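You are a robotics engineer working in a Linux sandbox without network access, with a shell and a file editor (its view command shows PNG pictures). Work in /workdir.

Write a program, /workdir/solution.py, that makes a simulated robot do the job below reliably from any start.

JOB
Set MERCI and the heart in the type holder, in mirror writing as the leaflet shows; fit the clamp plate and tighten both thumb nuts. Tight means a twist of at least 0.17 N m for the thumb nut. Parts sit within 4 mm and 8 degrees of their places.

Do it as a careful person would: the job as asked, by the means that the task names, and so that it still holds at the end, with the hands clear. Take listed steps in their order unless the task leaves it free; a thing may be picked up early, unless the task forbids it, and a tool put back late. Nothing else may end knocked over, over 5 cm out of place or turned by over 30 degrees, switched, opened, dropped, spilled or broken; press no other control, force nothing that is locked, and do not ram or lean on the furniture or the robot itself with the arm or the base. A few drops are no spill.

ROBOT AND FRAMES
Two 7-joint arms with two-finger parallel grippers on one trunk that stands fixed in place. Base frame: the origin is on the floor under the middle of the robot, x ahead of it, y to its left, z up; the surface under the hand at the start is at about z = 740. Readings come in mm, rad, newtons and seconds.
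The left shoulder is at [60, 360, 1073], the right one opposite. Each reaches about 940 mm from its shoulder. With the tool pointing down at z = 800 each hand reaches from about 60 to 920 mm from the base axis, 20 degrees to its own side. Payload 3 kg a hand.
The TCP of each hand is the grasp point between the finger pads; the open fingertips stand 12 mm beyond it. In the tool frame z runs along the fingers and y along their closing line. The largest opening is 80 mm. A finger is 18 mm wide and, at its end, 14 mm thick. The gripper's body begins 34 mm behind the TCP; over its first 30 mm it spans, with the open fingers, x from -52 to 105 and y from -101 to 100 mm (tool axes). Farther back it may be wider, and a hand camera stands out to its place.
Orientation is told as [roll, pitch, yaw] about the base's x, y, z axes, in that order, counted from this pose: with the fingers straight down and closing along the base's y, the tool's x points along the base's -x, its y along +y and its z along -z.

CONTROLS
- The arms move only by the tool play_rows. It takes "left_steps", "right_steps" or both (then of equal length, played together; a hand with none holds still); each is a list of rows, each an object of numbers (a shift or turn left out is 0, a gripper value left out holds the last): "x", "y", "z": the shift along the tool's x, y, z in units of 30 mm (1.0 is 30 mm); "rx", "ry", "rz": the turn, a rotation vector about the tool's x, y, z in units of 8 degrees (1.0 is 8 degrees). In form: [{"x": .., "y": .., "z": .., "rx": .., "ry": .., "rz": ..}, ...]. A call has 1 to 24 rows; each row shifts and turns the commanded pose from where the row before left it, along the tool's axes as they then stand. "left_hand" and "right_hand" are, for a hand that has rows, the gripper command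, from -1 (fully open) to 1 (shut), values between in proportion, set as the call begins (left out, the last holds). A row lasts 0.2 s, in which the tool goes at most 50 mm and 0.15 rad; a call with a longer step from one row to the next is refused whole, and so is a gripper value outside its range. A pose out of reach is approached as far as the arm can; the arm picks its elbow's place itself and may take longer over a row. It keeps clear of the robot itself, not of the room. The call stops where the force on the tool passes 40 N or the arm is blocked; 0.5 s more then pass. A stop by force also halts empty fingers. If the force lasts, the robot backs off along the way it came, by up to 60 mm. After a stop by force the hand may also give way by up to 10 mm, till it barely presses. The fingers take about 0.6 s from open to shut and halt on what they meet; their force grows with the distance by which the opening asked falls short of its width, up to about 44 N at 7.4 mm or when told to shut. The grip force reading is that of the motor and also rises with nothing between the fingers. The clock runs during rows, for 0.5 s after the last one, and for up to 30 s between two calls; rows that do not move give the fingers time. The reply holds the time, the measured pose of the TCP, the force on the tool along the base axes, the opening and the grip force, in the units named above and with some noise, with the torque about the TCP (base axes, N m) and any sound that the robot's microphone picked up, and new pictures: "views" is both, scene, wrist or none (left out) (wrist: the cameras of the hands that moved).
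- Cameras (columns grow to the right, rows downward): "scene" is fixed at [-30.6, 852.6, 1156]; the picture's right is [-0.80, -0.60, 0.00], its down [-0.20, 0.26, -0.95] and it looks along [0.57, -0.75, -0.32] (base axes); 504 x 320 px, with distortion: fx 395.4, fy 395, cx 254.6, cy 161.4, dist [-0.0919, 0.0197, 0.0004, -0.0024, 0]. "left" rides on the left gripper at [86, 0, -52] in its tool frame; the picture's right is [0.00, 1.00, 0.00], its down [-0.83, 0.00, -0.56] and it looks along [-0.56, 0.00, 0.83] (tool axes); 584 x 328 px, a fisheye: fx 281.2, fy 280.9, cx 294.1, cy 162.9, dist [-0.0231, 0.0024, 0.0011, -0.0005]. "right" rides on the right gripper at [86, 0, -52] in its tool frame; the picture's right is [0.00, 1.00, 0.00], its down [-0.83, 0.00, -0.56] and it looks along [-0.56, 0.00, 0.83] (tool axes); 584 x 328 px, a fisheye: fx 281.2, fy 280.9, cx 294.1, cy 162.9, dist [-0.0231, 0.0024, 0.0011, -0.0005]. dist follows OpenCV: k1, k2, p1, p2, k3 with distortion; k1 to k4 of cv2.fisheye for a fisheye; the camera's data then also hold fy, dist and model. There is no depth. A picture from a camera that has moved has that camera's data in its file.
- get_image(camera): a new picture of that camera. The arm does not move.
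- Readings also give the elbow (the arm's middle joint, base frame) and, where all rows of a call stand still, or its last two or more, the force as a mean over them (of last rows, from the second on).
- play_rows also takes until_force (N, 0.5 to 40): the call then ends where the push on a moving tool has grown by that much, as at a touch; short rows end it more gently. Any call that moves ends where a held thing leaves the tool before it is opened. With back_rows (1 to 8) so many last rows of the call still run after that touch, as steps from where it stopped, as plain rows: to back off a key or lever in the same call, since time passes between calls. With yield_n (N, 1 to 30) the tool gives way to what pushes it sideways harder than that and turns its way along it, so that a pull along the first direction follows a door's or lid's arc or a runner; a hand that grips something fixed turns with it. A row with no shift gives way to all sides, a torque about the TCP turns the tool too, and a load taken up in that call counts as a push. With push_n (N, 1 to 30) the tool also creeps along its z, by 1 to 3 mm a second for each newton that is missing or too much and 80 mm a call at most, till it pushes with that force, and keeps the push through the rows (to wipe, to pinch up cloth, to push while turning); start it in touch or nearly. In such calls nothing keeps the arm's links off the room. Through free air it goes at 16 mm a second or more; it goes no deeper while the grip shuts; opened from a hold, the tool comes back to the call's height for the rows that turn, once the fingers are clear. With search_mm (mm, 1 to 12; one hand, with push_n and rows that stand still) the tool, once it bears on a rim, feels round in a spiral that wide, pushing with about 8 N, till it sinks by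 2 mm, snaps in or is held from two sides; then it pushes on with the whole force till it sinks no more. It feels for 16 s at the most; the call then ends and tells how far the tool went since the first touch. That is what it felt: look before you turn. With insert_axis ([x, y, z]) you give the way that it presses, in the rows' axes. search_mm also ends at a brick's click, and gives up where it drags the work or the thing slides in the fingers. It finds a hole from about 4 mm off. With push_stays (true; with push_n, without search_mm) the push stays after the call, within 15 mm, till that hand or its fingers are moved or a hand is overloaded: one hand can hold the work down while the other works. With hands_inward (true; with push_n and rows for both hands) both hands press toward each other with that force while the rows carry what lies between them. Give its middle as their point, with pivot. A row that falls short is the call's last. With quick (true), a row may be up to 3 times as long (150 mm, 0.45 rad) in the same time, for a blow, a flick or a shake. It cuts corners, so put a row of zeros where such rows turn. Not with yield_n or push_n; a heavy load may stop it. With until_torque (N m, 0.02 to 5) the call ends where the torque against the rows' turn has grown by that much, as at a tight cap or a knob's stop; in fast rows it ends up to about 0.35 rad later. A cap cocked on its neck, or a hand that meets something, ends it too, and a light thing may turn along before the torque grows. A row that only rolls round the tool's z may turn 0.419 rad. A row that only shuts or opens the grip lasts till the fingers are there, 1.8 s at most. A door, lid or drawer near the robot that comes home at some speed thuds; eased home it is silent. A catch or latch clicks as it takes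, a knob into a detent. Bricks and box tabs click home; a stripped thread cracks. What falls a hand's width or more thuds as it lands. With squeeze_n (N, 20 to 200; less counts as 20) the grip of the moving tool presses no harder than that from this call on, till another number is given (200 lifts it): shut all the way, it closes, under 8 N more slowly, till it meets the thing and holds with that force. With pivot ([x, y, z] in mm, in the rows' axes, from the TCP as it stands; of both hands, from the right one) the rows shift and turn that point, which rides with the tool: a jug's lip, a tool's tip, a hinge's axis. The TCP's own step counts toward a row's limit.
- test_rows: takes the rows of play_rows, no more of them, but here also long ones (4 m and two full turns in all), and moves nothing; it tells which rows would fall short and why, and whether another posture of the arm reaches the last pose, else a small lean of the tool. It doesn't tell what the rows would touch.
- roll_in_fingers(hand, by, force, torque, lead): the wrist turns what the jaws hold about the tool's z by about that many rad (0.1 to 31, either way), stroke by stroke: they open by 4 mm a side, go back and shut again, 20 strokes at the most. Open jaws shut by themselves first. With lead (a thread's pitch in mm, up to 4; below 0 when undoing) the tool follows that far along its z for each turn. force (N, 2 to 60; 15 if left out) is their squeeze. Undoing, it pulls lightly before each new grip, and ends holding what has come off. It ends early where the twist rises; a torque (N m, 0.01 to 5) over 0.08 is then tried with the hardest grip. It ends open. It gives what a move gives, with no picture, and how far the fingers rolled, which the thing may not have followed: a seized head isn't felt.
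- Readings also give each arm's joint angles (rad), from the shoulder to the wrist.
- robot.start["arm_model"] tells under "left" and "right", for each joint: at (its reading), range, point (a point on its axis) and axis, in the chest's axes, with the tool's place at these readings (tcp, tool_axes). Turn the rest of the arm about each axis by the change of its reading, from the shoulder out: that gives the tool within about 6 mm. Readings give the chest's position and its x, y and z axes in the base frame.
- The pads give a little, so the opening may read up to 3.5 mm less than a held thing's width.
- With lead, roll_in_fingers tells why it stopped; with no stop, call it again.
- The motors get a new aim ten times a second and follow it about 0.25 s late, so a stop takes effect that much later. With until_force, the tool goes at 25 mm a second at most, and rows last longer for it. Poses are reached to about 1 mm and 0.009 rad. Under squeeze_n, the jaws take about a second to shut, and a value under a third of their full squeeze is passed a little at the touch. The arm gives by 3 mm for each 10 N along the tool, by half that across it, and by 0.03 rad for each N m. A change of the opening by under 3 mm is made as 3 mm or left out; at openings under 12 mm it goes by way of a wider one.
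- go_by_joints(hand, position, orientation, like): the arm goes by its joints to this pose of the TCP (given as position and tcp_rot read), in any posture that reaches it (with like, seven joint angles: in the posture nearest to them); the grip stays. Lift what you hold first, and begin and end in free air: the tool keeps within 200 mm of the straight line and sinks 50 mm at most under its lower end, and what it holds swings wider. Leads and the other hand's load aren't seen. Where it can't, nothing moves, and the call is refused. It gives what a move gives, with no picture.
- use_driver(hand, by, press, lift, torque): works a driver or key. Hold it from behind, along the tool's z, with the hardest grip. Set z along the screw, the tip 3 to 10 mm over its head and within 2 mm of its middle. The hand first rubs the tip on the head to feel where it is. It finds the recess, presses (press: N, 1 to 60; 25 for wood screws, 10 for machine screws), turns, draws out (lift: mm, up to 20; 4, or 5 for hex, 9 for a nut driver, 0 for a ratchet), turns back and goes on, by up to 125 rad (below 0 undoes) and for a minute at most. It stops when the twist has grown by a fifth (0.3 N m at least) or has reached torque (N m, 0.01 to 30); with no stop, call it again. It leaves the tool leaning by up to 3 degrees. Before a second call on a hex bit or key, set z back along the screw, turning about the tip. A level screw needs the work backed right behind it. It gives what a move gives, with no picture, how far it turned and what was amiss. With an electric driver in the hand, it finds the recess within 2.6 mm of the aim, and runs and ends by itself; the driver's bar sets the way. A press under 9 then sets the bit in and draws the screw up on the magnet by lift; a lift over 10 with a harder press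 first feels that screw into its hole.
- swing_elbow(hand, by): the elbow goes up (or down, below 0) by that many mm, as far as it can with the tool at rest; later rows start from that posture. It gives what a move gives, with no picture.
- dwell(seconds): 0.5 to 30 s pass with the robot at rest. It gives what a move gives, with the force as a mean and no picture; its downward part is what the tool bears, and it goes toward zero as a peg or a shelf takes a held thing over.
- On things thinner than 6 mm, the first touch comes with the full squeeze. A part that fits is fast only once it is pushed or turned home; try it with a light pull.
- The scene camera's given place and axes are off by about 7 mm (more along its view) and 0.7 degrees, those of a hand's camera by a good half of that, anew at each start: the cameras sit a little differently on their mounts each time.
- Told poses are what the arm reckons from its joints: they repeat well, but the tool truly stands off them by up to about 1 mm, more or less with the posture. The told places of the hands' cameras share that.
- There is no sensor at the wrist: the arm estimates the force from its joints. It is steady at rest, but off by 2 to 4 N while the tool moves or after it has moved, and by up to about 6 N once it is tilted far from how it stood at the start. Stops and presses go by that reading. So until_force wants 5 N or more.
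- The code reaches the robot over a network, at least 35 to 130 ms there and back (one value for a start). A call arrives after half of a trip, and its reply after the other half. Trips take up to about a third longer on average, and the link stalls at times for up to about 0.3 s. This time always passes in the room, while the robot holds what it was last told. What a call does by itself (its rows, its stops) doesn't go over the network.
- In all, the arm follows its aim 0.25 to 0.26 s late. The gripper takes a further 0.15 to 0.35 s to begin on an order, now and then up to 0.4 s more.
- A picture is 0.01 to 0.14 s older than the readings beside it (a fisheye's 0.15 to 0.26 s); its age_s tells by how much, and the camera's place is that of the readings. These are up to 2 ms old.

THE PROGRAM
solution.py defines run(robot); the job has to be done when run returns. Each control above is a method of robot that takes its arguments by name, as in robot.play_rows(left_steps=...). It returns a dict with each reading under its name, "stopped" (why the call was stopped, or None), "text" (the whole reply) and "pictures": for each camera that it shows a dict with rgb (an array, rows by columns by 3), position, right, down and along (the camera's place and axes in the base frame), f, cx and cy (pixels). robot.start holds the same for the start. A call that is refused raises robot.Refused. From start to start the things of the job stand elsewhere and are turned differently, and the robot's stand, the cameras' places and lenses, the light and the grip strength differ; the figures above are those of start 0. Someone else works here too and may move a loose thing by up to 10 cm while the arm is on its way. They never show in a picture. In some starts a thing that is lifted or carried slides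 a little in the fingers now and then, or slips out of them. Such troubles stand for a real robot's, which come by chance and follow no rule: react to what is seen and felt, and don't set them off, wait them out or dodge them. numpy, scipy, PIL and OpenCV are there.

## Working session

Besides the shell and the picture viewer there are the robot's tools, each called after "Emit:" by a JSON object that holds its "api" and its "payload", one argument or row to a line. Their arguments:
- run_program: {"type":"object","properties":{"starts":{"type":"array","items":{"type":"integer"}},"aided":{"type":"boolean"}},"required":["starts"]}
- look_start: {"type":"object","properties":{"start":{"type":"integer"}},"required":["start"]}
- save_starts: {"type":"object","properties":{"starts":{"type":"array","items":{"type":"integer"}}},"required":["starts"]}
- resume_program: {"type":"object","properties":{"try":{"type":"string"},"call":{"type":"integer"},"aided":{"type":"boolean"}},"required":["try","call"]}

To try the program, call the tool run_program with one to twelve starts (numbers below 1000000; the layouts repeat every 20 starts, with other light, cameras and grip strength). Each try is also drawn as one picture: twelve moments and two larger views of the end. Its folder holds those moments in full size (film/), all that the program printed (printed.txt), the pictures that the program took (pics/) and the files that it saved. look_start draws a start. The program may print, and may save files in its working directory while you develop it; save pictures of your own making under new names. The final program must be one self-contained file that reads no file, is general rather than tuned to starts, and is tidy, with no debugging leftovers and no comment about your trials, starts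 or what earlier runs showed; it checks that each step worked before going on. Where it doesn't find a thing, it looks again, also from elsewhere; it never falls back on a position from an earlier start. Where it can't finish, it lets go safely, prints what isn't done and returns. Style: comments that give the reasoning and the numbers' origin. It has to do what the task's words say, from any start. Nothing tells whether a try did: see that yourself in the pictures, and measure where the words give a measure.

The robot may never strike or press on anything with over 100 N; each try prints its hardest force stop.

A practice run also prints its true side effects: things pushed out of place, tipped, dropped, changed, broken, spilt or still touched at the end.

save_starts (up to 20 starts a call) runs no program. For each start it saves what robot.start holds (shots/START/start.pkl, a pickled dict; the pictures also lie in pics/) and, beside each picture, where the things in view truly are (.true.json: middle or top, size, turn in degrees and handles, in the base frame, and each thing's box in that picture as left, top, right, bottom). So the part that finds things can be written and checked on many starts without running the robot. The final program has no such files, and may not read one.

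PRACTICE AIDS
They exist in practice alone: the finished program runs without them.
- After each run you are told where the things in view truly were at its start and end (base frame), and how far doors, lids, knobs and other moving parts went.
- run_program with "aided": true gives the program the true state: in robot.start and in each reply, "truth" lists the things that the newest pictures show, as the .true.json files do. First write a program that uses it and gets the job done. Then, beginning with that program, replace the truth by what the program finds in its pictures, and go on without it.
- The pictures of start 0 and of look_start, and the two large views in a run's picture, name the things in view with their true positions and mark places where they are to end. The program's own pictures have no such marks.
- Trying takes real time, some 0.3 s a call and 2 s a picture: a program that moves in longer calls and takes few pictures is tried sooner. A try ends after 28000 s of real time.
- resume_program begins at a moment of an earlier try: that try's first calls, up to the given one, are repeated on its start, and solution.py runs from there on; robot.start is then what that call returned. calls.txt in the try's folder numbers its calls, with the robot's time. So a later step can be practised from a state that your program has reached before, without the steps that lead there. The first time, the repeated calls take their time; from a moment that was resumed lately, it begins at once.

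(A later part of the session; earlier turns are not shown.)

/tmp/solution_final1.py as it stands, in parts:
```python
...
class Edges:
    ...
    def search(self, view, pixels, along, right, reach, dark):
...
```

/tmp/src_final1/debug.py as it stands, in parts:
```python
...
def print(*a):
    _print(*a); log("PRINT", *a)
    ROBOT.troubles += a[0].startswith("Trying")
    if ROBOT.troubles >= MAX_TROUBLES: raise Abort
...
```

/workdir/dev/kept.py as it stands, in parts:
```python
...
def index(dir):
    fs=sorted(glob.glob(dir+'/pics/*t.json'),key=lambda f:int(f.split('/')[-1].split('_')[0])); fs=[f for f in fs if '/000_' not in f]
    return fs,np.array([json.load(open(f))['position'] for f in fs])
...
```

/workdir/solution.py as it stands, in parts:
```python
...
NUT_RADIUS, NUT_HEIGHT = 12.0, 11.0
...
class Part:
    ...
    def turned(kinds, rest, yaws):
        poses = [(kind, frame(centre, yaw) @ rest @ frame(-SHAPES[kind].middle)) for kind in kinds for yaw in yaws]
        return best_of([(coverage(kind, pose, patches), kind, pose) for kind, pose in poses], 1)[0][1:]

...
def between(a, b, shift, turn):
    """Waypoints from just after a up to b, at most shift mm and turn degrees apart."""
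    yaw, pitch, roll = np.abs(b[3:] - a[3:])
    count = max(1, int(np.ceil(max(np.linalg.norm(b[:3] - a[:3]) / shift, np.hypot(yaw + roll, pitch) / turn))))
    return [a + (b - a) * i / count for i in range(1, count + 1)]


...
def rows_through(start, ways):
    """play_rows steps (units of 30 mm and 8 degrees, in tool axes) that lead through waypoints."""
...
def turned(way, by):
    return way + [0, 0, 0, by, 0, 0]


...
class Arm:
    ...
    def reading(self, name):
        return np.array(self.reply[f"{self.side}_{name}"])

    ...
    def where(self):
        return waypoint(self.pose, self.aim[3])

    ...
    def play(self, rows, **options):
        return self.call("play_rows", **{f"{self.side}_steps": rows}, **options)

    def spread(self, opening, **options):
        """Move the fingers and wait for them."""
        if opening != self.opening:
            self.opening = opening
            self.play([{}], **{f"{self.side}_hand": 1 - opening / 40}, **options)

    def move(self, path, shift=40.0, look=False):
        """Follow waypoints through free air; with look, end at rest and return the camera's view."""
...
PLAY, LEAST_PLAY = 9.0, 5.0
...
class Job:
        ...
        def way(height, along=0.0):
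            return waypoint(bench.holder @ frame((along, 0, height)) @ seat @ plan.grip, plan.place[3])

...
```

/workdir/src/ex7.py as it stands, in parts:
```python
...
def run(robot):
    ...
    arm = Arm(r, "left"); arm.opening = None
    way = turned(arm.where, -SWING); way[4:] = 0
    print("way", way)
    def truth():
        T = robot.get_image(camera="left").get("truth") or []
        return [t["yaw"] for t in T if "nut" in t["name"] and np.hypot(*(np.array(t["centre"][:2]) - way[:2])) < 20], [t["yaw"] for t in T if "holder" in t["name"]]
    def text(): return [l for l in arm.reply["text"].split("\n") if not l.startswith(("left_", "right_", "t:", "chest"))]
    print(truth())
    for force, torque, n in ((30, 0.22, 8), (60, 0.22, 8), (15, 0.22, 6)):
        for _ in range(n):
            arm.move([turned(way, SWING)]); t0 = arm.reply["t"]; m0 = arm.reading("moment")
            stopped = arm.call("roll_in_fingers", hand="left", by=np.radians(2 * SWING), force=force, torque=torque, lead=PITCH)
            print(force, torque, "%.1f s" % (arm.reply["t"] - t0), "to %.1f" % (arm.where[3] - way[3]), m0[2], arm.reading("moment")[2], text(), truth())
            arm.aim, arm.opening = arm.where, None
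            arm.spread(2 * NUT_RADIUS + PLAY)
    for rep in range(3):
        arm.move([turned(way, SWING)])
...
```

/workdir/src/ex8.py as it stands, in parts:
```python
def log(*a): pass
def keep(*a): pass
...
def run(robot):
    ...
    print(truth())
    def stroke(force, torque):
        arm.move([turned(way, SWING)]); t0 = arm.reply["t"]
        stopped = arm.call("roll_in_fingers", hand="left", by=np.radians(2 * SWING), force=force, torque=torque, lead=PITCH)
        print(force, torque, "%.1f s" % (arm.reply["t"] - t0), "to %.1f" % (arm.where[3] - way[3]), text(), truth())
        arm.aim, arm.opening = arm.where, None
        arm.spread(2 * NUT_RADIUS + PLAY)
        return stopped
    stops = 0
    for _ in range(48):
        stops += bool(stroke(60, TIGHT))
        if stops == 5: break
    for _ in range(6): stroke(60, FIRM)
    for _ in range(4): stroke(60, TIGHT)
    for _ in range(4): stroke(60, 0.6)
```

```bash
cd /workdir; cp /tmp/solution_final1.py solution.py; cat runs/053_start121/printed.txt | sed 's/the twist at the wrist rose to the //' | cut -c1-200
```

```text
way [618.7   -52.2   779.4     9.164   0.      0.   ]
([-162.0], [10.0])
60 0.22 7.2 s to -31.3 ['fingers rolled: 1.082', 'strokes: 2'] ([135.0], [9.0])
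60 0.22 7.2 s to -31.1 ['fingers rolled: 1.082', 'strokes: 2'] ([73.0], [9.0])
60 0.22 7.2 s to -30.7 ['fingers rolled: 1.082', 'strokes: 2'] ([13.0], [9.0])
60 0.22 7.2 s to -31.2 ['fingers rolled: 1.082', 'strokes: 2'] ([-49.0], [9.0])
60 0.22 7.2 s to -30.8 ['fingers rolled: 1.082', 'strokes: 2'] ([-111.0], [9.0])
60 0.22 7.2 s to -31.3 ['fingers rolled: 1.082', 'strokes: 2'] ([-167.0], [9.0])
60 0.22 7.2 s to -30.8 ['fingers rolled: 1.082', 'strokes: 2'] ([131.0], [9.0])
60 0.22 7.2 s to -31.0 ['fingers rolled: 1.082', 'strokes: 2'] ([69.0], [9.0])
60 0.22 7.2 s to -30.9 ['fingers rolled: 1.082', 'strokes: 2'] ([13.0], [9.0])
60 0.22 7.2 s to -31.3 ['fingers rolled: 1.082', 'strokes: 2'] ([-49.0], [9.0])
60 0.22 7.2 s to -31.2 ['fingers rolled: 1.082', 'strokes: 2'] ([-112.0], [9.0])
60 0.22 7.2 s to -31.0 ['fingers rolled: 1.082', 'strokes: 2'] ([-167.0], [9.0])
60 0.22 7.3 s to -30.9 ['fingers rolled: 1.082', 'strokes: 2'] ([129.0], [9.0])
60 0.22 7.2 s to -30.9 ['fingers rolled: 1.082', 'strokes: 2'] ([67.0], [9.0])
60 0.22 7.3 s to -31.2 ['fingers rolled: 1.082', 'strokes: 2'] ([13.0], [9.0])
60 0.22 7.2 s to -30.9 ['fingers rolled: 1.082', 'strokes: 2'] ([-50.0], [9.0])
60 0.22 7.2 s to -31.0 ['fingers rolled: 1.082', 'strokes: 2'] ([-112.0], [9.0])
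60 0.22 7.2 s to -31.1 ['fingers rolled: 1.082', 'strokes: 2'] ([-167.0], [9.0])
60 0.22 7.4 s to -31.1 ['fingers rolled: 1.082', 'strokes: 2'] ([130.0], [9.0])
60 0.22 7.2 s to -30.9 ['fingers rolled: 1.082', 'strokes: 2'] ([68.0], [9.0])
60 0.22 7.3 s to -31.0 ['fingers rolled: 1.082', 'strokes: 2'] ([13.0], [9.0])
60 0.22 7.2 s to -30.9 ['fingers rolled: 1.082', 'strokes: 2'] ([-50.0], [9.0])
60 0.22 7.2 s to -31.2 ['fingers rolled: 1.082', 'strokes: 2'] ([-112.0], [9.0])
60 0.22 7.2 s to -30.9 ['fingers rolled: 1.082', 'strokes: 2'] ([-167.0], [9.0])
60 0.22 7.2 s to -30.9 ['fingers rolled: 1.082', 'strokes: 2'] ([131.0], [9.0])
60 0.22 7.2 s to -31.1 ['fingers rolled: 1.082', 'strokes: 2'] ([69.0], [9.0])
60 0.22 7.2 s to -30.9 ['fingers rolled: 1.082', 'strokes: 2'] ([13.0], [9.0])
60 0.22 7.2 s to -31.3 ['fingers rolled: 1.082', 'strokes: 2'] ([-50.0], [9.0])
60 0.22 7.2 s to -30.9 ['fingers rolled: 1.082', 'strokes: 2'] ([-112.0], [9.0])
60 0.22 7.2 s to -30.9 ['fingers rolled: 1.082', 'strokes: 2'] ([-167.0], [9.0])
60 0.22 7.2 s to -31.2 ['fingers rolled: 1.082', 'strokes: 2'] ([130.0], [9.0])
60 0.22 7.3 s to -31.1 ['fingers rolled: 1.082', 'strokes: 2'] ([68.0], [9.0])
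60 0.22 7.3 s to -31.1 ['fingers rolled: 1.082', 'strokes: 2'] ([13.0], [9.0])
60 0.22 7.2 s to -31.1 ['fingers rolled: 1.082', 'strokes: 2'] ([-50.0], [9.0])
60 0.22 7.2 s to -31.1 ['fingers rolled: 1.082', 'strokes: 2'] ([-112.0], [9.0])
60 0.22 7.2 s to -30.7 ['fingers rolled: 1.082', 'strokes: 2'] ([-167.0], [10.0])
60 0.22 7.2 s to -31.2 ['fingers rolled: 1.082', 'strokes: 2'] ([131.0], [10.0])
60 0.22 15.5 s to 24.0 ['fingers rolled: 0.646', 'strokes: 2', 'stopped: torque asked for'] ([105.0], [10.0])
60 0.22 13.0 s to 19.4 ['fingers rolled: 0.035', 'strokes: 2', 'stopped: torque asked for'] ([101.0], [10.0])
60 0.22 13.1 s to 16.4 ['fingers rolled: 0.209', 'strokes: 2', 'stopped: torque asked for'] ([98.0], [9.0])
60 0.22 13.2 s to 14.7 ['fingers rolled: 0.192', 'strokes: 2', 'stopped: torque asked for'] ([97.0], [9.0])
60 0.22 13.2 s to 13.6 ['fingers rolled: 0.209', 'strokes: 2', 'stopped: torque asked for'] ([96.0], [10.0])
60 0.34 7.8 s to -31.2 ['fingers rolled: 1.082', 'strokes: 2'] ([94.0], [10.0])
60 0.34 7.8 s to -30.7 ['fingers rolled: 1.082', 'strokes: 2'] ([92.0], [9.0])
60 0.34 7.8 s to -31.3 ['fingers rolled: 1.082', 'strokes: 2'] ([90.0], [9.0])
60 0.34 8.1 s to -31.0 ['fingers rolled: 1.082', 'strokes: 2'] ([88.0], [9.0])
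60 0.34 8.4 s to -30.7 ['fingers rolled: 1.082', 'strokes: 2'] ([87.0], [9.0])
60 0.34 7.8 s to -31.4 ['fingers rolled: 1.082', 'strokes: 2'] ([86.0], [9.0])
60 0.22 16.4 s to 0.5 ['fingers rolled: 1.082', 'strokes: 2'] ([85.0], [9.0])
60 0.22 14.2 s to 0.9 ['fingers rolled: 0.384', 'strokes: 2', 'stopped: torque asked for'] ([84.0], [9.0])
60 0.22 8.4 s to -31.2 ['fingers rolled: 1.082', 'strokes: 2'] ([83.0], [9.0])
60 0.22 16.3 s to -2.6 ['fingers rolled: 1.082', 'strokes: 2'] ([82.0], [9.0])
60 0.6 7.2 s to -30.7 ['fingers rolled: 1.082', 'strokes: 2'] ([81.0], [9.0])
60 0.6 7.5 s to -31.1 ['fingers rolled: 1.082', 'strokes: 2'] ([80.0], [9.0])
60 0.6 7.2 s to -31.1 ['fingers rolled: 1.082', 'strokes: 2'] ([79.0], [9.0])
60 0.6 7.3 s to -30.5 ['fingers rolled: 1.082', 'strokes: 2'] ([79.0], [9.0])
```

```bash
cd /workdir; diff solution.py /tmp/solution_final1.py && echo same; python3 - <<'E'
import glob,re,numpy as np
first=[];tests=[];turn=[]
for f in sorted(glob.glob('runs/0[345]*/log.txt')):
    R=[]
    for l in open(f):
        p=l.split()
        if len(p)>4 and p[2]=='roll':
            m=re.search(r'NUT \[(-?[\d.]+)\] holder \[(-?[\d.]+)',l)
            R.append((float(p[3]),p[4]=='True',float(m[1])-float(m[2]) if m else None,int(p[0])))
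        elif 'STEP' in l: R.append(None)
    i=0
    while i<len(R):
        r=R[i]
        if r and r[1] and r[0]<0.3 and i+5<len(R) and all(R[i+k] and R[i+k][0]>0.3 for k in range(1,6)):
            ys=[R[i+k][2] for k in range(6)]
            if None not in ys:
                d=[(a-b+180)%360-180 for a,b in zip(ys,ys[1:])]; turn.append((sum(d),d,f[5:17],r[3]))
            t=[R[i+k][1] for k in (6,7) if i+k<len(R) and R[i+k] and R[i+k][3]-R[i+k-1][3]<6]
            tests.append(t); i+=6+len(t)
        else: i+=1
print(len(tests),'tests; passed',sum(t==[True,True] for t in tests),'first stroke stops',np.mean([t[0] for t in tests if t]))
turn.sort(); print('turn in the five firm strokes: percentiles',np.percentile([t[0] for t in turn],[0,10,50,90,100]))
for t in turn[-8:]: print(t)
print('last firm stroke',np.percentile([t[1][-1] for t in turn],[0,10,50,90,100]))
E
grep -h SOUND runs/0[345]*/log.txt | cut -c12- | sed 's/[0-9.]*//g' | sort | uniq -c
```

```text
same
      3    SOUND heard: thud
      1    SOUND heard: thud, thudTraceback (most recent call last):
  File "<stdin>", line 9, in <module>
ValueError: could not convert string to float: 'None'
```

```bash
cd /workdir; cat > dev/t96.py <<'E'
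import glob,re,numpy as np
first=[];tests=[];turn=[]
for f in sorted(glob.glob('/workdir/runs/0[345]*/log.txt')):
    R=[]
    for l in open(f):
        p=l.split()
        if len(p)>4 and p[2]=='roll' and p[3] in('0.22','0.34'):
            m=re.search(r'NUT \[(-?[\d.]+)\] holder \[(-?[\d.]+)',l)
            R.append((float(p[3]),p[4]=='True',float(m[1])-float(m[2]) if m else None,int(p[0])))
        elif 'STEP' in l: R.append(None)
    i=0
    while i<len(R):
        r=R[i]
        if r and r[1] and r[0]<0.3 and i+5<len(R) and all(R[i+k] and R[i+k][0]>0.3 for k in range(1,6)):
            ys=[R[i+k][2] for k in range(6)]
            if None not in ys:
                d=[(a-b+180)%360-180 for a,b in zip(ys,ys[1:])]; turn.append((sum(d),d,f[14:27],r[3]))
            t=[R[i+k][1] for k in (6,7) if i+k<len(R) and R[i+k] and R[i+k][3]-R[i+k-1][3]<6]
            tests.append(t); i+=6+len(t)
        else: i+=1
print(len(tests),'tests; passed',sum(t==[True,True] for t in tests),'first stroke stops',np.mean([t[0] for t in tests if t]))
turn.sort(); print(len(turn),'turn in the five firm strokes: percentiles',np.percentile([t[0] for t in turn],[0,10,50,90,100]))
for t in turn[-8:]: print(t)
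print('last firm stroke',np.percentile([t[1][-1] for t in turn],[0,10,50,90,100]))
E
python3 dev/t96.py
```

```text
58 tests; passed 50 first stroke stops 0.9310344827586207
58 turn in the five firm strokes: percentiles [ 1.   3.7 31.  58.9 70. ]
(57.0, [35.0, 18.0, 3.0, 0.0, 1.0], '047_start98/l', 667)
(58.0, [32.0, 15.0, 5.0, 4.0, 2.0], '050_start115/', 778)
(61.0, [38.0, 7.0, 7.0, 8.0, 1.0], '049_start106/', 758)
(63.0, [33.0, 19.0, 2.0, 1.0, 8.0], '048_start100/', 708)
(63.0, [44.0, 10.0, 4.0, 4.0, 1.0], '047_start94/l', 1012)
(65.0, [34.0, 24.0, 2.0, 4.0, 1.0], '048_start102/', 889)
(65.0, [38.0, 17.0, 4.0, 3.0, 3.0], '047_start93/l', 777)
(70.0, [47.0, 7.0, 3.0, 8.0, 5.0], '050_start118/', 761)
last firm stroke [0. 0. 1. 3. 8.]
```

```bash
cd /workdir; python3 - <<'E'
s=open('src/ex7.py').read()
i=s.index("    for force, torque, n in")
s=s[:i]+'''    rng = np.random.default_rng(1)
    for k in range(44):
        a, by = rng.uniform(-10, 31), (20 if k < 8 else rng.choice([6, 9, 12]))
        arm.move([turned(way, a)])
        arm.spread(0, squeeze_n=200)
        goal = turned(arm.aim, -by)
        arm.play(rows_through(arm.aim, between(arm.aim, goal, 2, 3) + [goal] * 3)); arm.aim = goal
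        m1 = arm.reading("moment")[2]
        arm.spread(2 * NUT_RADIUS + PLAY); arm.play([{}] * 3)
        print("from %.0f by %d  torque %.2f" % (a, by, m1 - arm.reading("moment")[2]), truth())
'''
open('src/ex9.py','w').write(s)
E
cat src/[0-9]*.py src/ex9.py > solution.py; python3 -m py_compile solution.py; sed -n 412,424p runs/051_start121/calls.txt
```

```text
412 915.8 s roll_in_fingers
413 917.0 s play_rows
414 919.2 s play_rows
415 926.4 s roll_in_fingers
416 927.6 s play_rows
417 929.8 s play_rows
418 937.0 s roll_in_fingers
419 938.1 s play_rows
420 940.3 s play_rows
421 954.7 s roll_in_fingers
422 955.9 s play_rows
423 956.7 s play_rows
424 964.5 s roll_in_fingers
```

Emit:
{"api": "resume_program", "payload": {
  "try": "051_start121",
  "call": 417,
  "aided": true
}}

```text
start 121: the program ran to its end; ended at 1226 s after 266 calls; force stops 0; side effects: none; picture: runs/054_start121/film.png
truly, at the start (base frame, mm): type holder middle [544.0, -11.0, 757.0], turned 10.0 degrees; heart stamp middle [465.0, 426.0, 754.0], turned -38.0 degrees; letter i stamp middle [383.0, 284.0, 754.0], turned -177.0 degrees; letter c stamp middle [352.0, 106.0, 754.0], turned 37.0 degrees; letter r stamp middle [714.0, 151.0, 754.0], turned -150.0 degrees; letter e stamp middle [400.0, 152.0, 754.0], turned -31.0 degrees; letter m stamp middle [687.0, 282.0, 754.0], turned 74.0 degrees; clamp plate middle [595.0, -258.0, 756.0], turned -77.0 degrees; thumb nut middle [408.0, -134.0, 746.0], turned -173.0 degrees; thumb nut middle [408.0, -244.0, 746.0], turned -163.0 degrees; leaflet middle [785.0, -104.0, 873.0], turned -82.0 degrees; clamp rest middle [566.0, -265.0, 747.0], turned -77.0 degrees; letter a stamp middle [474.0, 261.0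, 760.0], turned -90.0 degrees; letter l stamp middle [536.0, 209.0, 760.0], turned -90.0 degrees; type board middle [505.0, 235.0, 743.0], turned -90.0 degrees; small flower middle [418.0, 543.0, 758.0], turned -56.0 degrees
truly, at the end (base frame, mm): type holder middle [543.0, -13.0, 757.0], turned 10.0 degrees; heart stamp middle [516.0, -68.0, 766.0], turned 9.0 degrees; letter i stamp middle [532.0, -66.0, 766.0], turned -171.0 degrees; letter c stamp middle [545.0, -64.0, 766.0], turned 9.0 degrees; letter r stamp middle [560.0, -61.0, 766.0], turned 9.0 degrees; letter e stamp middle [573.0, -59.0, 766.0], turned 9.0 degrees; letter m stamp middle [588.0, -56.0, 766.0], turned 10.0 degrees; clamp plate middle [551.0, -62.0, 762.0], turned 10.0 degrees; thumb nut middle [485.0, -74.0, 776.0], turned -171.0 degrees; thumb nut middle [619.0, -51.0, 770.0], turned 85.0 degrees; leaflet middle [785.0, -104.0, 873.0], turned -82.0 degrees; clamp rest middle [566.0, -265.0, 747.0], turned -77.0 degrees; letter l stamp middle [536.0, 209.0, 760.0], turned -90.0 degrees; type board middle [505.0, 235.0, 743.0], turned -90.0 degrees; letter a stamp middle [474.0, 261.0, 760.0], turned -90.0 degrees; new bead middle [478.0, -691.0, 757.0], turned -90.0 degrees
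way [618.7   -51.1   779.2     8.992   0.      0.   ]
([-167.0], [10.0])
from 11 by 20  torque 0.00 ([178.0], [9.0])
from 29 by 20  torque -0.02 ([160.0], [9.0])
from -4 by 20  torque -0.01 ([140.0], [9.0])
from 29 by 20  torque 0.03 ([126.0], [10.0])
from 3 by 20  torque 0.09 ([109.0], [10.0])
from 7 by 20  torque 0.04 ([106.0], [10.0])
from 24 by 20  torque 0.07 ([97.0], [10.0])
from 7 by 20  torque 0.03 ([96.0], [10.0])
from 13 by 6  torque 0.06 ([95.0], [10.0])
from 21 by 6  torque 0.08 ([95.0], [10.0])
from 12 by 12  torque 0.06 ([94.0], [10.0])
from 22 by 6  torque -0.06 ([94.0], [10.0])
from 2 by 6  torque 0.13 ([94.0], [10.0])
from -5 by 9  torque -0.04 ([94.0], [10.0])
from 7 by 12  torque 0.02 ([93.0], [10.0])
from 1 by 6  torque 0.06 ([93.0], [10.0])
from 21 by 6  torque -0.09 ([93.0], [10.0])
from 10 by 6  torque 0.07 ([92.0], [10.0])
from 30 by 12  torque -0.02 ([92.0], [10.0])
from 20 by 12  torque 0.09 ([91.0], [10.0])
from 12 by 12  torque 0.08 ([90.0], [10.0])
from -3 by 6  torque 0.03 ([90.0], [10.0])
from 30 by 9  torque 0.00 ([90.0], [10.0])
from -5 by 9  torque -0.05 ([90.0], [10.0])
from 16 by 9  torque 0.05 ([89.0], [10.0])
from 15 by 12  torque 0.06 ([89.0], [10.0])
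from 28 by 9  torque 0.01 ([89.0], [10.0])
from 12 by 6  torque 0.06 ([88.0], [10.0])
from 9 by 9  torque 0.09 ([87.0], [10.0])
from 16 by 6  torque -0.04 ([87.0], [10.0])
from 25 by 6  torque -0.03 ([87.0], [10.0])
from 1 by 9  torque 0.10 ([87.0], [10.0])
from 24 by 9  torque -0.01 ([87.0], [10.0])
from 11 by 9  torque 0.10 ([86.0], [10.0])
from 21 by 6  torque -0.04 ([86.0], [10.0])
from 24 by 6  torque 0.03 ([86.0], [10.0])
from 18 by 12  torque 0.00 ([86.0], [10.0])
from -2 by 12  torque 0.08 ([86.0], [10.0])
from 23 by 9  torque -0.01 ([85.0], [10.0])
from -7 by 6  torque 0.07 ([85.0], [10.0])
from 25 by 12  torque 0.01 ([85.0], [10.0])
from 26 by 12  torque -0.06 ([85.0], [10.0])
from 9 by 9  torque 0.10 ([85.0], [10.0])
from -10 by 6  torque 0.04 ([85.0], [10.0])
```

```bash
cd /workdir; cp /tmp/solution_final1.py solution.py; cat runs/054_start121/printed.txt | cut -c1-200
```

```text
way [618.7   -51.1   779.2     8.992   0.      0.   ]
([-167.0], [10.0])
from 11 by 20  torque 0.00 ([178.0], [9.0])
from 29 by 20  torque -0.02 ([160.0], [9.0])
from -4 by 20  torque -0.01 ([140.0], [9.0])
from 29 by 20  torque 0.03 ([126.0], [10.0])
from 3 by 20  torque 0.09 ([109.0], [10.0])
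from 7 by 20  torque 0.04 ([106.0], [10.0])
from 24 by 20  torque 0.07 ([97.0], [10.0])
from 7 by 20  torque 0.03 ([96.0], [10.0])
from 13 by 6  torque 0.06 ([95.0], [10.0])
from 21 by 6  torque 0.08 ([95.0], [10.0])
from 12 by 12  torque 0.06 ([94.0], [10.0])
from 22 by 6  torque -0.06 ([94.0], [10.0])
from 2 by 6  torque 0.13 ([94.0], [10.0])
from -5 by 9  torque -0.04 ([94.0], [10.0])
from 7 by 12  torque 0.02 ([93.0], [10.0])
from 1 by 6  torque 0.06 ([93.0], [10.0])
from 21 by 6  torque -0.09 ([93.0], [10.0])
from 10 by 6  torque 0.07 ([92.0], [10.0])
from 30 by 12  torque -0.02 ([92.0], [10.0])
from 20 by 12  torque 0.09 ([91.0], [10.0])
from 12 by 12  torque 0.08 ([90.0], [10.0])
from -3 by 6  torque 0.03 ([90.0], [10.0])
from 30 by 9  torque 0.00 ([90.0], [10.0])
from -5 by 9  torque -0.05 ([90.0], [10.0])
from 16 by 9  torque 0.05 ([89.0], [10.0])
from 15 by 12  torque 0.06 ([89.0], [10.0])
from 28 by 9  torque 0.01 ([89.0], [10.0])
from 12 by 6  torque 0.06 ([88.0], [10.0])
from 9 by 9  torque 0.09 ([87.0], [10.0])
from 16 by 6  torque -0.04 ([87.0], [10.0])
from 25 by 6  torque -0.03 ([87.0], [10.0])
from 1 by 9  torque 0.10 ([87.0], [10.0])
from 24 by 9  torque -0.01 ([87.0], [10.0])
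from 11 by 9  torque 0.10 ([86.0], [10.0])
from 21 by 6  torque -0.04 ([86.0], [10.0])
from 24 by 6  torque 0.03 ([86.0], [10.0])
from 18 by 12  torque 0.00 ([86.0], [10.0])
from -2 by 12  torque 0.08 ([86.0], [10.0])
from 23 by 9  torque -0.01 ([85.0], [10.0])
from -7 by 6  torque 0.07 ([85.0], [10.0])
from 25 by 12  torque 0.01 ([85.0], [10.0])
from 26 by 12  torque -0.06 ([85.0], [10.0])
from 9 by 9  torque 0.10 ([85.0], [10.0])
from -10 by 6  torque 0.04 ([85.0], [10.0])
```

```bash
cd /workdir; cat >> dev/t96.py <<'E'
from collections import defaultdict
D=defaultdict(list)
for t in turn: D[t[2]].append((t[3],t[0],t[1]))
for k in sorted(D): print(k,[(x[1],[int(v) for v in x[2]]) for x in sorted(D[k])])
E
python3 dev/t96.py | tail -28; python3 - <<'E'
s=open('src/ex7.py').read()
i=s.index("    for force, torque, n in")
s=s[:i]+'''    rng = np.random.default_rng(1)
    def sweep(a, limit, step):
        goal = turned(way, a - 50)
        start = arm.where[3]
        stopped = arm.play(rows_through(arm.aim, between(arm.aim, goal, 2, step)), until_torque=limit)
        arm.aim = np.r_[way[:3], arm.where[3], 0, 0] if stopped else goal
        return "%s after %.0f" % (bool(stopped), start - arm.where[3])
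    for limit in (0.08, 0.14, 0.2):
        for k in range(6):
            a = rng.uniform(19, 31); arm.move([turned(way, a)])
            print("OPEN limit", limit, sweep(a, limit, 4))
    for limit in (0.2, 0.26, 0.32, 0.4):
        for k in range(8):
            a = rng.uniform(19, 31); arm.move([turned(way, a)]); arm.play([{}] * 3)
            m0 = arm.reading("moment")[2]
            arm.spread(0, squeeze_n=200); arm.play([{}] * 3)
            m1 = arm.reading("moment")[2]; f = arm.reading("finger_force")
            print("SHUT limit", limit, "from %.0f cam %.2f grip %.1f" % (a, m1 - m0, f), sweep(a, limit, 4), truth() if k % 4 == 3 else "")
            arm.spread(2 * NUT_RADIUS + PLAY)
'''
open('src/ex10.py','w').write(s)
E
cat src/[0-9]*.py src/ex10.py > solution.py; python3 -m py_compile solution.py
```

```text
038_start69/l [(2.0, [168, 0, 0, -167, 1])]
038_start70/l [(1.0, [-70, 0, 0, 71, 0])]
038_start71/l [(2.0, [-163, 0, 0, 164, 1])]
047_start93/l [(25.0, [15, 2, 4, 3, 1]), (65.0, [38, 17, 4, 3, 3])]
047_start94/l [(19.0, [8, 5, 3, 2, 1]), (63.0, [44, 10, 4, 4, 1])]
047_start95/l [(25.0, [10, 9, 2, 2, 2]), (43.0, [41, 0, 0, 1, 1])]
047_start96/l [(26.0, [14, 4, 4, 2, 2]), (55.0, [35, 3, 4, 6, 7])]
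047_start97/l [(24.0, [16, 2, 3, 1, 2]), (56.0, [42, 6, 4, 3, 1])]
047_start98/l [(28.0, [19, 3, 2, 3, 1]), (4.0, [1, 1, 1, 1, 0]), (57.0, [35, 18, 3, 0, 1])]
048_start100/ [(28.0, [19, 2, 3, 2, 2]), (63.0, [33, 19, 2, 1, 8])]
048_start102/ [(21.0, [13, 5, 1, 1, 1]), (65.0, [34, 24, 2, 4, 1])]
048_start103/ [(23.0, [14, 3, 2, 3, 1]), (39.0, [28, 8, 1, 0, 2])]
048_start104/ [(27.0, [19, 2, 2, 2, 2]), (55.0, [43, 6, 4, 2, 0])]
048_start105/ [(13.0, [9, 1, 1, 1, 1]), (5.0, [1, 1, 1, 1, 1]), (26.0, [21, 2, 1, 2, 0]), (3.0, [1, 0, 1, 1, 0])]
048_start99/l [(26.0, [22, 1, 1, 1, 1]), (42.0, [33, 6, 2, 1, 0])]
049_start106/ [(32.0, [19, 5, 2, 3, 3]), (61.0, [38, 7, 7, 8, 1])]
049_start108/ [(19.0, [12, 4, 2, 1, 0]), (52.0, [34, 9, 5, 3, 1])]
049_start109/ [(32.0, [20, 4, 4, 2, 2]), (52.0, [34, 8, 7, 2, 1])]
049_start110/ [(19.0, [11, 3, 1, 2, 2]), (45.0, [34, 1, 8, 1, 1])]
049_start111/ [(35.0, [27, 3, 1, 2, 2]), (53.0, [35, 7, 4, 6, 1])]
049_start112/ [(30.0, [20, 4, 3, 2, 1]), (53.0, [40, 3, 5, 4, 1])]
050_start113/ [(22.0, [13, 3, 2, 2, 2]), (44.0, [40, 1, 1, 1, 1])]
050_start114/ [(27.0, [17, 3, 2, 2, 3]), (42.0, [30, 10, 1, 1, 0])]
050_start115/ [(25.0, [14, 9, 1, 0, 1]), (58.0, [32, 15, 5, 4, 2])]
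050_start116/ [(35.0, [22, 5, 2, 3, 3]), (49.0, [29, 6, 5, 6, 3])]
050_start118/ [(32.0, [26, 1, 1, 2, 2]), (70.0, [47, 7, 3, 8, 5])]
050_start120/ [(27.0, [13, 3, 4, 4, 3]), (51.0, [33, 6, 5, 4, 3])]
050_start147/ [(18.0, [12, 2, 1, 2, 1]), (48.0, [31, 11, 5, 1, 0])]
```

Emit:
{"api": "resume_program", "payload": {
  "try": "051_start121",
  "call": 468,
  "aided": true
}}

```text
start 121: the program ran to its end; ended at 1507 s after 238 calls; force stops 0; side effects: none; picture: runs/055_start121/film.png
truly, at the start (base frame, mm): type holder middle [544.0, -11.0, 757.0], turned 10.0 degrees; heart stamp middle [465.0, 426.0, 754.0], turned -38.0 degrees; letter i stamp middle [383.0, 284.0, 754.0], turned -177.0 degrees; letter c stamp middle [352.0, 106.0, 754.0], turned 37.0 degrees; letter r stamp middle [714.0, 151.0, 754.0], turned -150.0 degrees; letter e stamp middle [400.0, 152.0, 754.0], turned -31.0 degrees; letter m stamp middle [687.0, 282.0, 754.0], turned 74.0 degrees; clamp plate middle [595.0, -258.0, 756.0], turned -77.0 degrees; thumb nut middle [408.0, -134.0, 746.0], turned -173.0 degrees; thumb nut middle [408.0, -244.0, 746.0], turned -163.0 degrees; leaflet middle [785.0, -104.0, 873.0], turned -82.0 degrees; clamp rest middle [566.0, -265.0, 747.0], turned -77.0 degrees; letter a stamp middle [474.0, 261.0, 760.0], turned -90.0 degrees; letter l stamp middle [536.0, 209.0, 760.0], turned -90.0 degrees; type board middle [505.0, 235.0, 743.0], turned -90.0 degrees; small flower middle [418.0, 543.0, 758.0], turned -56.0 degrees
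truly, at the end (base frame, mm): type holder middle [544.0, -14.0, 757.0], turned 9.0 degrees; heart stamp middle [516.0, -69.0, 766.0], turned 8.0 degrees; letter i stamp middle [532.0, -67.0, 766.0], turned -172.0 degrees; letter c stamp middle [545.0, -65.0, 766.0], turned 8.0 degrees; letter r stamp middle [560.0, -62.0, 766.0], turned 8.0 degrees; letter e stamp middle [573.0, -60.0, 766.0], turned 8.0 degrees; letter m stamp middle [589.0, -58.0, 766.0], turned 8.0 degrees; clamp plate middle [551.0, -63.0, 762.0], turned 8.0 degrees; thumb nut middle [485.0, -74.0, 776.0], turned -172.0 degrees; thumb nut middle [619.0, -53.0, 770.0], turned 69.0 degrees; leaflet middle [785.0, -104.0, 873.0], turned -82.0 degrees; clamp rest middle [566.0, -265.0, 747.0], turned -77.0 degrees; letter l stamp middle [536.0, 209.0, 760.0], turned -90.0 degrees; type board middle [505.0, 235.0, 743.0], turned -90.0 degrees; letter a stamp middle [474.0, 261.0, 760.0], turned -90.0 degrees; new bead middle [478.0, -691.0, 757.0], turned -90.0 degrees
fter 8
OPEN limit 0.08 False after 50
OPEN limit 0.08 True after 44
OPEN limit 0.08 True after 50
OPEN limit 0.08 True after 4
OPEN limit 0.08 True after 10
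OPEN limit 0.14 False after 51
OPEN limit 0.14 False after 50
OPEN limit 0.14 False after 50
OPEN limit 0.14 False after 50
OPEN limit 0.14 False after 50
OPEN limit 0.14 True after 9
OPEN limit 0.2 True after 28
OPEN limit 0.2 False after 50
OPEN limit 0.2 False after 50
OPEN limit 0.2 False after 50
OPEN limit 0.2 True after 11
OPEN limit 0.2 False after 50
SHUT limit 0.2 from 21 cam -0.03 grip 21.3 True after 5 
SHUT limit 0.2 from 22 cam 0.06 grip 20.8 True after 12 
SHUT limit 0.2 from 28 cam 0.07 grip 21.1 True after 6 
SHUT limit 0.2 from 22 cam 0.05 grip 20.9 True after 5 ([82.0], [9.0])
SHUT limit 0.2 from 25 cam 0.07 grip 21.2 False after 50 
SHUT limit 0.2 from 31 cam 0.08 grip 21.0 True after 2 
SHUT limit 0.2 from 31 cam 0.10 grip 21.1 False after 50 
SHUT limit 0.2 from 28 cam 0.08 grip 21.2 False after 50 ([78.0], [9.0])
SHUT limit 0.26 from 25 cam 0.06 grip 20.7 False after 50 
SHUT limit 0.26 from 22 cam 0.08 grip 20.5 True after 28 
SHUT limit 0.26 from 21 cam 0.07 grip 21.0 True after 37 
SHUT limit 0.26 from 31 cam 0.03 grip 21.0 True after 38 ([75.0], [9.0])
SHUT limit 0.26 from 25 cam 0.11 grip 21.2 False after 50 
SHUT limit 0.26 from 20 cam 0.06 grip 21.0 True after 28 
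SHUT limit 0.26 from 26 cam 0.04 grip 21.2 False after 50 
SHUT limit 0.26 from 28 cam 0.01 grip 20.5 True after 10 ([73.0], [9.0])
SHUT limit 0.32 from 26 cam 0.04 grip 21.2 False after 50 
SHUT limit 0.32 from 30 cam -0.07 grip 21.5 False after 50 
SHUT limit 0.32 from 19 cam 0.00 grip 20.8 False after 50 
SHUT limit 0.32 from 25 cam 0.01 grip 21.0 True after 37 ([71.0], [9.0])
SHUT limit 0.32 from 25 cam 0.07 grip 20.4 False after 50 
SHUT limit 0.32 from 20 cam 0.13 grip 20.9 False after 50 
SHUT limit 0.32 from 27 cam -0.04 grip 21.0 True after 39 
SHUT limit 0.32 from 29 cam -0.06 grip 20.9 True after 4 ([71.0], [9.0])
SHUT limit 0.4 from 26 cam -0.02 grip 21.0 False after 50 
SHUT limit 0.4 from 22 cam 0.18 grip 21.0 False after 50 
SHUT limit 0.4 from 29 cam -0.03 grip 20.7 True after 9 
SHUT limit 0.4 from 25 cam 0.00 grip 21.2 False after 50 ([70.0], [9.0])
SHUT limit 0.4 from 25 cam -0.08 grip 21.1 False after 50 
SHUT limit 0.4 from 28 cam -0.08 grip 21.2 False after 50 
SHUT limit 0.4 from 21 cam 0.14 grip 21.3 False after 50 
SHUT limit 0.4 from 29 cam -0.11 grip 21.0 False after 50 ([69.0], [9.0])
```

```bash
cd /workdir; cp /tmp/solution_final1.py solution.py; cat runs/055_start121/printed.txt | cut -c1-200
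```

```text
way [618.9   -51.4   778.9     8.992   0.      0.   ]
([82.0], [9.0])
OPEN limit 0.08 True after 8
OPEN limit 0.08 False after 50
OPEN limit 0.08 True after 44
OPEN limit 0.08 True after 50
OPEN limit 0.08 True after 4
OPEN limit 0.08 True after 10
OPEN limit 0.14 False after 51
OPEN limit 0.14 False after 50
OPEN limit 0.14 False after 50
OPEN limit 0.14 False after 50
OPEN limit 0.14 False after 50
OPEN limit 0.14 True after 9
OPEN limit 0.2 True after 28
OPEN limit 0.2 False after 50
OPEN limit 0.2 False after 50
OPEN limit 0.2 False after 50
OPEN limit 0.2 True after 11
OPEN limit 0.2 False after 50
SHUT limit 0.2 from 21 cam -0.03 grip 21.3 True after 5 
SHUT limit 0.2 from 22 cam 0.06 grip 20.8 True after 12 
SHUT limit 0.2 from 28 cam 0.07 grip 21.1 True after 6 
SHUT limit 0.2 from 22 cam 0.05 grip 20.9 True after 5 ([82.0], [9.0])
SHUT limit 0.2 from 25 cam 0.07 grip 21.2 False after 50 
SHUT limit 0.2 from 31 cam 0.08 grip 21.0 True after 2 
SHUT limit 0.2 from 31 cam 0.10 grip 21.1 False after 50 
SHUT limit 0.2 from 28 cam 0.08 grip 21.2 False after 50 ([78.0], [9.0])
SHUT limit 0.26 from 25 cam 0.06 grip 20.7 False after 50 
SHUT limit 0.26 from 22 cam 0.08 grip 20.5 True after 28 
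SHUT limit 0.26 from 21 cam 0.07 grip 21.0 True after 37 
SHUT limit 0.26 from 31 cam 0.03 grip 21.0 True after 38 ([75.0], [9.0])
SHUT limit 0.26 from 25 cam 0.11 grip 21.2 False after 50 
SHUT limit 0.26 from 20 cam 0.06 grip 21.0 True after 28 
SHUT limit 0.26 from 26 cam 0.04 grip 21.2 False after 50 
SHUT limit 0.26 from 28 cam 0.01 grip 20.5 True after 10 ([73.0], [9.0])
SHUT limit 0.32 from 26 cam 0.04 grip 21.2 False after 50 
SHUT limit 0.32 from 30 cam -0.07 grip 21.5 False after 50 
SHUT limit 0.32 from 19 cam 0.00 grip 20.8 False after 50 
SHUT limit 0.32 from 25 cam 0.01 grip 21.0 True after 37 ([71.0], [9.0])
SHUT limit 0.32 from 25 cam 0.07 grip 20.4 False after 50 
SHUT limit 0.32 from 20 cam 0.13 grip 20.9 False after 50 
SHUT limit 0.32 from 27 cam -0.04 grip 21.0 True after 39 
SHUT limit 0.32 from 29 cam -0.06 grip 20.9 True after 4 ([71.0], [9.0])
SHUT limit 0.4 from 26 cam -0.02 grip 21.0 False after 50 
SHUT limit 0.4 from 22 cam 0.18 grip 21.0 False after 50 
SHUT limit 0.4 from 29 cam -0.03 grip 20.7 True after 9 
SHUT limit 0.4 from 25 cam 0.00 grip 21.2 False after 50 ([70.0], [9.0])
SHUT limit 0.4 from 25 cam -0.08 grip 21.1 False after 50 
SHUT limit 0.4 from 28 cam -0.08 grip 21.2 False after 50 
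SHUT limit 0.4 from 21 cam 0.14 grip 21.3 False after 50 
SHUT limit 0.4 from 29 cam -0.11 grip 21.0 False after 50 ([69.0], [9.0])
```

```bash
cd /workdir; grep " roll " runs/050_start118/log.txt | tail -3; tail -16 runs/050_start118/calls.txt; python3 - <<'E'
s=open('src/ex8.py').read()
i=s.index("    stops = 0")
s=s[:i]+'''    arm.spread(0, squeeze_n=200); arm.play([{}] * 3); print("grip", arm.reading("finger_force")); arm.spread(2 * NUT_RADIUS + PLAY)
    for _ in range(36): stroke(60, 1.0)
'''
s=s.replace('"left"','SIDE').replace("def log(*a)",'SIDE = "right"\ndef log(*a)',1)
open('src/ex11.py','w').write(s)
E
grep -n "plan\|unwind\|swing" runs/050_start118/log.txt | tail -4 | cut -c1-150; ls runs/050_start118/pics | tail -8
```

```text
 781  1881 roll 0.34 True [-0.3 -0.4 0.1 -0.2 0.1 0.1] NUT [57.0] holder [-86.0]
 785  1896 roll 0.22 True [0.4 -0.6 -0.1 29.6 -0.0 0.0] NUT [57.0] holder [-86.0]
 789  1910 roll 0.22 True [0.2 0.2 0.0 31.8 -0.0 0.1] NUT [56.0] holder [-86.0]
780 1881.2 s roll_in_fingers
781 1881.2 s get_image
782 1882.4 s play_rows
783 1883.7 s play_rows
784 1896.1 s roll_in_fingers
785 1896.1 s get_image
786 1897.3 s play_rows
787 1898.1 s play_rows
788 1910.3 s roll_in_fingers
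789 1910.4 s get_image
790 1911.3 s play_rows
791 1912.7 s play_rows
792 1914.1 s play_rows
793 1915.0 s play_rows
794 1915.1 s test_rows
795 1919.2 s play_rows
129: 420   767 plan heart {'fine': True} left [489.5 454.9 773.4 2.5 16.7 -22.6] [490.9 40.2 782.7 93.8 20.0 0.0] [-3.5 0.0 30.8]
140: 436   796 plan plate {'fine': True} left [451.1 -201.1 767.0 -70.2 0.0 -0.0] [493.1 0.8 772.5 -86.2 -0.0 -0.0] [0.0 0.0 13.0]
151: 453   825 plan nut {'fine': True} left [572.4 -157.8 753.5 -86.7 -0.0 0.0] [497.9 -67.4 784.5 -86.2 -0.0 -0.0] [0.0 0.0 13.5]
161: 468   846 plan nut {'fine': True} left [347.9 6.8 753.5 -116.2 0.0 0.0] [488.3 69.0 784.5 -106.2 -0.0 -0.0] [0.0 0.0 13.5]
847_left.json
847_left.png
852_left.json
852_left.png
856_left.json
856_left.png
859_left.json
859_left.png
```

```bash
cd /workdir; sed -i 's/^SIDE = "right"/SIDE = "left"/' src/ex11.py; cat src/[0-9]*.py src/ex11.py > solution.py; python3 -m py_compile solution.py
```

```text
(no output)
```

Emit:
{"api": "resume_program", "payload": {
  "try": "050_start118",
  "call": 787,
  "aided": true
}}

```text
start 118: the program ran to its end; ended at 2299 s after 149 calls; force stops 0; side effects: none; picture: runs/056_start118/film.png
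truly, at the start (base frame, mm): type holder middle [544.0, 6.0, 757.0], turned -86.0 degrees; heart stamp middle [487.0, 449.0, 758.0], turned -169.0 degrees; letter i stamp middle [402.0, 42.0, 754.0], turned -16.0 degrees; letter c stamp middle [371.0, 347.0, 754.0], turned -138.0 degrees; letter r stamp middle [535.0, 185.0, 754.0], turned -151.0 degrees; letter e stamp middle [389.0, 179.0, 754.0], turned 125.0 degrees; letter m stamp middle [591.0, 147.0, 754.0], turned 94.0 degrees; clamp plate middle [451.0, -201.0, 756.0], turned -70.0 degrees; thumb nut middle [572.0, -159.0, 746.0], turned 5.0 degrees; thumb nut middle [406.0, -16.0, 746.0], turned 70.0 degrees; letter l stamp middle [556.0, 303.0, 760.0], turned -90.0 degrees; letter a stamp middle [494.0, 355.0, 760.0], turned -90.0 degrees; type board middle [525.0, 329.0, 743.0], turned -90.0 degrees; clamp rest middle [423.0, -211.0, 747.0], turned -70.0 degrees; spacer bead middle [532.0, -479.0, 750.0], turned -90.0 degrees; small bead middle [478.0, -479.0, 754.0], turned -90.0 degrees
truly, at the end (base frame, mm): type holder middle [543.0, 4.0, 757.0], turned -88.0 degrees; heart stamp middle [492.0, 37.0, 766.0], turned -87.0 degrees; letter i stamp middle [492.0, 21.0, 766.0], turned -88.0 degrees; letter c stamp middle [493.0, 8.0, 766.0], turned -88.0 degrees; letter r stamp middle [493.0, -7.0, 766.0], turned -88.0 degrees; letter e stamp middle [494.0, -20.0, 766.0], turned -88.0 degrees; letter m stamp middle [494.0, -36.0, 766.0], turned -88.0 degrees; clamp plate middle [493.0, 2.0, 762.0], turned -88.0 degrees; thumb nut middle [495.0, -66.0, 770.0], turned -117.0 degrees; thumb nut middle [490.0, 70.0, 770.0], turned 23.0 degrees; type board middle [525.0, 329.0, 743.0], turned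 -90.0 degrees; clamp rest middle [423.0, -211.0, 747.0], turned -70.0 degrees; leaflet middle [800.0, 40.0, 873.0], turned -92.0 degrees; keychain bar middle [515.0, -770.0, 814.0], turned -90.0 degrees; new bead middle [478.0, -641.0, 757.0], turned -90.0 degrees; end knob middle [478.0, -587.0, 755.0], turned -90.0 degrees
] ([34.0], [-87.0])
60 1.0 7.5 s to -30.9 ['fingers rolled: 1.082', 'strokes: 2'] ([33.0], [-87.0])
60 1.0 7.8 s to -31.4 ['fingers rolled: 1.082', 'strokes: 2'] ([32.0], [-87.0])
60 1.0 7.8 s to -30.9 ['fingers rolled: 1.082', 'strokes: 2'] ([32.0], [-87.0])
60 1.0 7.8 s to -30.8 ['fingers rolled: 1.082', 'strokes: 2'] ([31.0], [-87.0])
60 1.0 7.8 s to -31.1 ['fingers rolled: 1.082', 'strokes: 2'] ([31.0], [-87.0])
60 1.0 7.8 s to -30.7 ['fingers rolled: 1.082', 'strokes: 2'] ([30.0], [-87.0])
60 1.0 7.8 s to -31.3 ['fingers rolled: 1.082', 'strokes: 2'] ([30.0], [-87.0])
60 1.0 7.2 s to -31.2 ['fingers rolled: 1.082', 'strokes: 2'] ([30.0], [-87.0])
60 1.0 7.7 s to -30.7 ['fingers rolled: 1.082', 'strokes: 2'] ([29.0], [-87.0])
60 1.0 7.8 s to -31.0 ['fingers rolled: 1.082', 'strokes: 2'] ([29.0], [-87.0])
60 1.0 7.9 s to -31.0 ['fingers rolled: 1.082', 'strokes: 2'] ([29.0], [-87.0])
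60 1.0 7.8 s to -31.0 ['fingers rolled: 1.082', 'strokes: 2'] ([28.0], [-87.0])
60 1.0 7.9 s to -31.0 ['fingers rolled: 1.082', 'strokes: 2'] ([28.0], [-87.0])
60 1.0 7.8 s to -31.1 ['fingers rolled: 1.082', 'strokes: 2'] ([27.0], [-87.0])
60 1.0 7.8 s to -31.2 ['fingers rolled: 1.082', 'strokes: 2'] ([27.0], [-87.0])
60 1.0 7.7 s to -30.9 ['fingers rolled: 1.082', 'strokes: 2'] ([27.0], [-87.0])
60 1.0 7.8 s to -30.9 ['fingers rolled: 1.082', 'strokes: 2'] ([26.0], [-87.0])
60 1.0 7.8 s to -31.0 ['fingers rolled: 1.082', 'strokes: 2'] ([26.0], [-87.0])
60 1.0 7.8 s to -31.1 ['fingers rolled: 1.082', 'strokes: 2'] ([26.0], [-88.0])
60 1.0 7.2 s to -30.7 ['fingers rolled: 1.082', 'strokes: 2'] ([26.0], [-87.0])
60 1.0 8.4 s to -31.1 ['fingers rolled: 1.082', 'strokes: 2'] ([25.0], [-87.0])
60 1.0 7.2 s to -31.1 ['fingers rolled: 1.082', 'strokes: 2'] ([25.0], [-88.0])
60 1.0 7.7 s to -31.0 ['fingers rolled: 1.082', 'strokes: 2'] ([25.0], [-87.0])
60 1.0 7.8 s to -30.9 ['fingers rolled: 1.082', 'strokes: 2'] ([24.0], [-88.0])
60 1.0 7.2 s to -31.1 ['fingers rolled: 1.082', 'strokes: 2'] ([24.0], [-88.0])
60 1.0 7.3 s to -31.1 ['fingers rolled: 1.082', 'strokes: 2'] ([24.0], [-88.0])
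60 1.0 8.4 s to -31.1 ['fingers rolled: 1.082', 'strokes: 2'] ([24.0], [-88.0])
60 1.0 8.4 s to -31.0 ['fingers rolled: 1.082', 'strokes: 2'] ([23.0], [-88.0])
60 1.0 7.8 s to -31.0 ['fingers rolled: 1.082', 'strokes: 2'] ([23.0], [-88.0])
60 1.0 7.2 s to -31.1 ['fingers rolled: 1.082', 'strokes: 2'] ([23.0], [-88.0])
60 1.0 8.4 s to -31.1 ['fingers rolled: 1.082', 'strokes: 2'] ([23.0], [-88.0])
```

```bash
cd /workdir; cp /tmp/solution_final1.py solution.py; cat runs/056_start118/printed.txt | sed "s/'fingers rolled: 1.082', //" | cut -c1-160
```

```text
way [489.4   69.5  778.8  -86.29   0.     0.  ]
([57.0], [-86.0])
grip 38.1
60 1.0 7.8 s to -31.3 ['strokes: 2'] ([36.0], [-87.0])
60 1.0 7.8 s to -30.9 ['strokes: 2'] ([35.0], [-87.0])
60 1.0 7.8 s to -30.7 ['strokes: 2'] ([35.0], [-87.0])
60 1.0 7.8 s to -31.1 ['strokes: 2'] ([34.0], [-87.0])
60 1.0 7.5 s to -31.1 ['strokes: 2'] ([34.0], [-87.0])
60 1.0 7.5 s to -30.9 ['strokes: 2'] ([33.0], [-87.0])
60 1.0 7.8 s to -31.4 ['strokes: 2'] ([32.0], [-87.0])
60 1.0 7.8 s to -30.9 ['strokes: 2'] ([32.0], [-87.0])
60 1.0 7.8 s to -30.8 ['strokes: 2'] ([31.0], [-87.0])
60 1.0 7.8 s to -31.1 ['strokes: 2'] ([31.0], [-87.0])
60 1.0 7.8 s to -30.7 ['strokes: 2'] ([30.0], [-87.0])
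60 1.0 7.8 s to -31.3 ['strokes: 2'] ([30.0], [-87.0])
60 1.0 7.2 s to -31.2 ['strokes: 2'] ([30.0], [-87.0])
60 1.0 7.7 s to -30.7 ['strokes: 2'] ([29.0], [-87.0])
60 1.0 7.8 s to -31.0 ['strokes: 2'] ([29.0], [-87.0])
60 1.0 7.9 s to -31.0 ['strokes: 2'] ([29.0], [-87.0])
60 1.0 7.8 s to -31.0 ['strokes: 2'] ([28.0], [-87.0])
60 1.0 7.9 s to -31.0 ['strokes: 2'] ([28.0], [-87.0])
60 1.0 7.8 s to -31.1 ['strokes: 2'] ([27.0], [-87.0])
60 1.0 7.8 s to -31.2 ['strokes: 2'] ([27.0], [-87.0])
60 1.0 7.7 s to -30.9 ['strokes: 2'] ([27.0], [-87.0])
60 1.0 7.8 s to -30.9 ['strokes: 2'] ([26.0], [-87.0])
60 1.0 7.8 s to -31.0 ['strokes: 2'] ([26.0], [-87.0])
60 1.0 7.8 s to -31.1 ['strokes: 2'] ([26.0], [-88.0])
60 1.0 7.2 s to -30.7 ['strokes: 2'] ([26.0], [-87.0])
60 1.0 8.4 s to -31.1 ['strokes: 2'] ([25.0], [-87.0])
60 1.0 7.2 s to -31.1 ['strokes: 2'] ([25.0], [-88.0])
60 1.0 7.7 s to -31.0 ['strokes: 2'] ([25.0], [-87.0])
60 1.0 7.8 s to -30.9 ['strokes: 2'] ([24.0], [-88.0])
60 1.0 7.2 s to -31.1 ['strokes: 2'] ([24.0], [-88.0])
60 1.0 7.3 s to -31.1 ['strokes: 2'] ([24.0], [-88.0])
60 1.0 8.4 s to -31.1 ['strokes: 2'] ([24.0], [-88.0])
60 1.0 8.4 s to -31.0 ['strokes: 2'] ([23.0], [-88.0])
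60 1.0 7.8 s to -31.0 ['strokes: 2'] ([23.0], [-88.0])
60 1.0 7.2 s to -31.1 ['strokes: 2'] ([23.0], [-88.0])
60 1.0 8.4 s to -31.1 ['strokes: 2'] ([23.0], [-88.0])
```

```bash
cd /workdir; cat > solution.py <<'E'
def run(robot):
    out = []
    for opts in ({}, {"squeeze_n": 200}):
        robot.play_rows(left_steps=[{}], right_steps=[{}], left_hand=1, right_hand=1, **opts)
        r = robot.play_rows(left_steps=[{}] * 4, right_steps=[{}] * 4)
        out.append((r["left_finger_force"], r["right_finger_force"], r["left_finger_gap"]))
        robot.play_rows(left_steps=[{}], right_steps=[{}], left_hand=0, right_hand=0)
    print(out)
    raise SystemExit("probe only")
E
```

```text
(no output)
```

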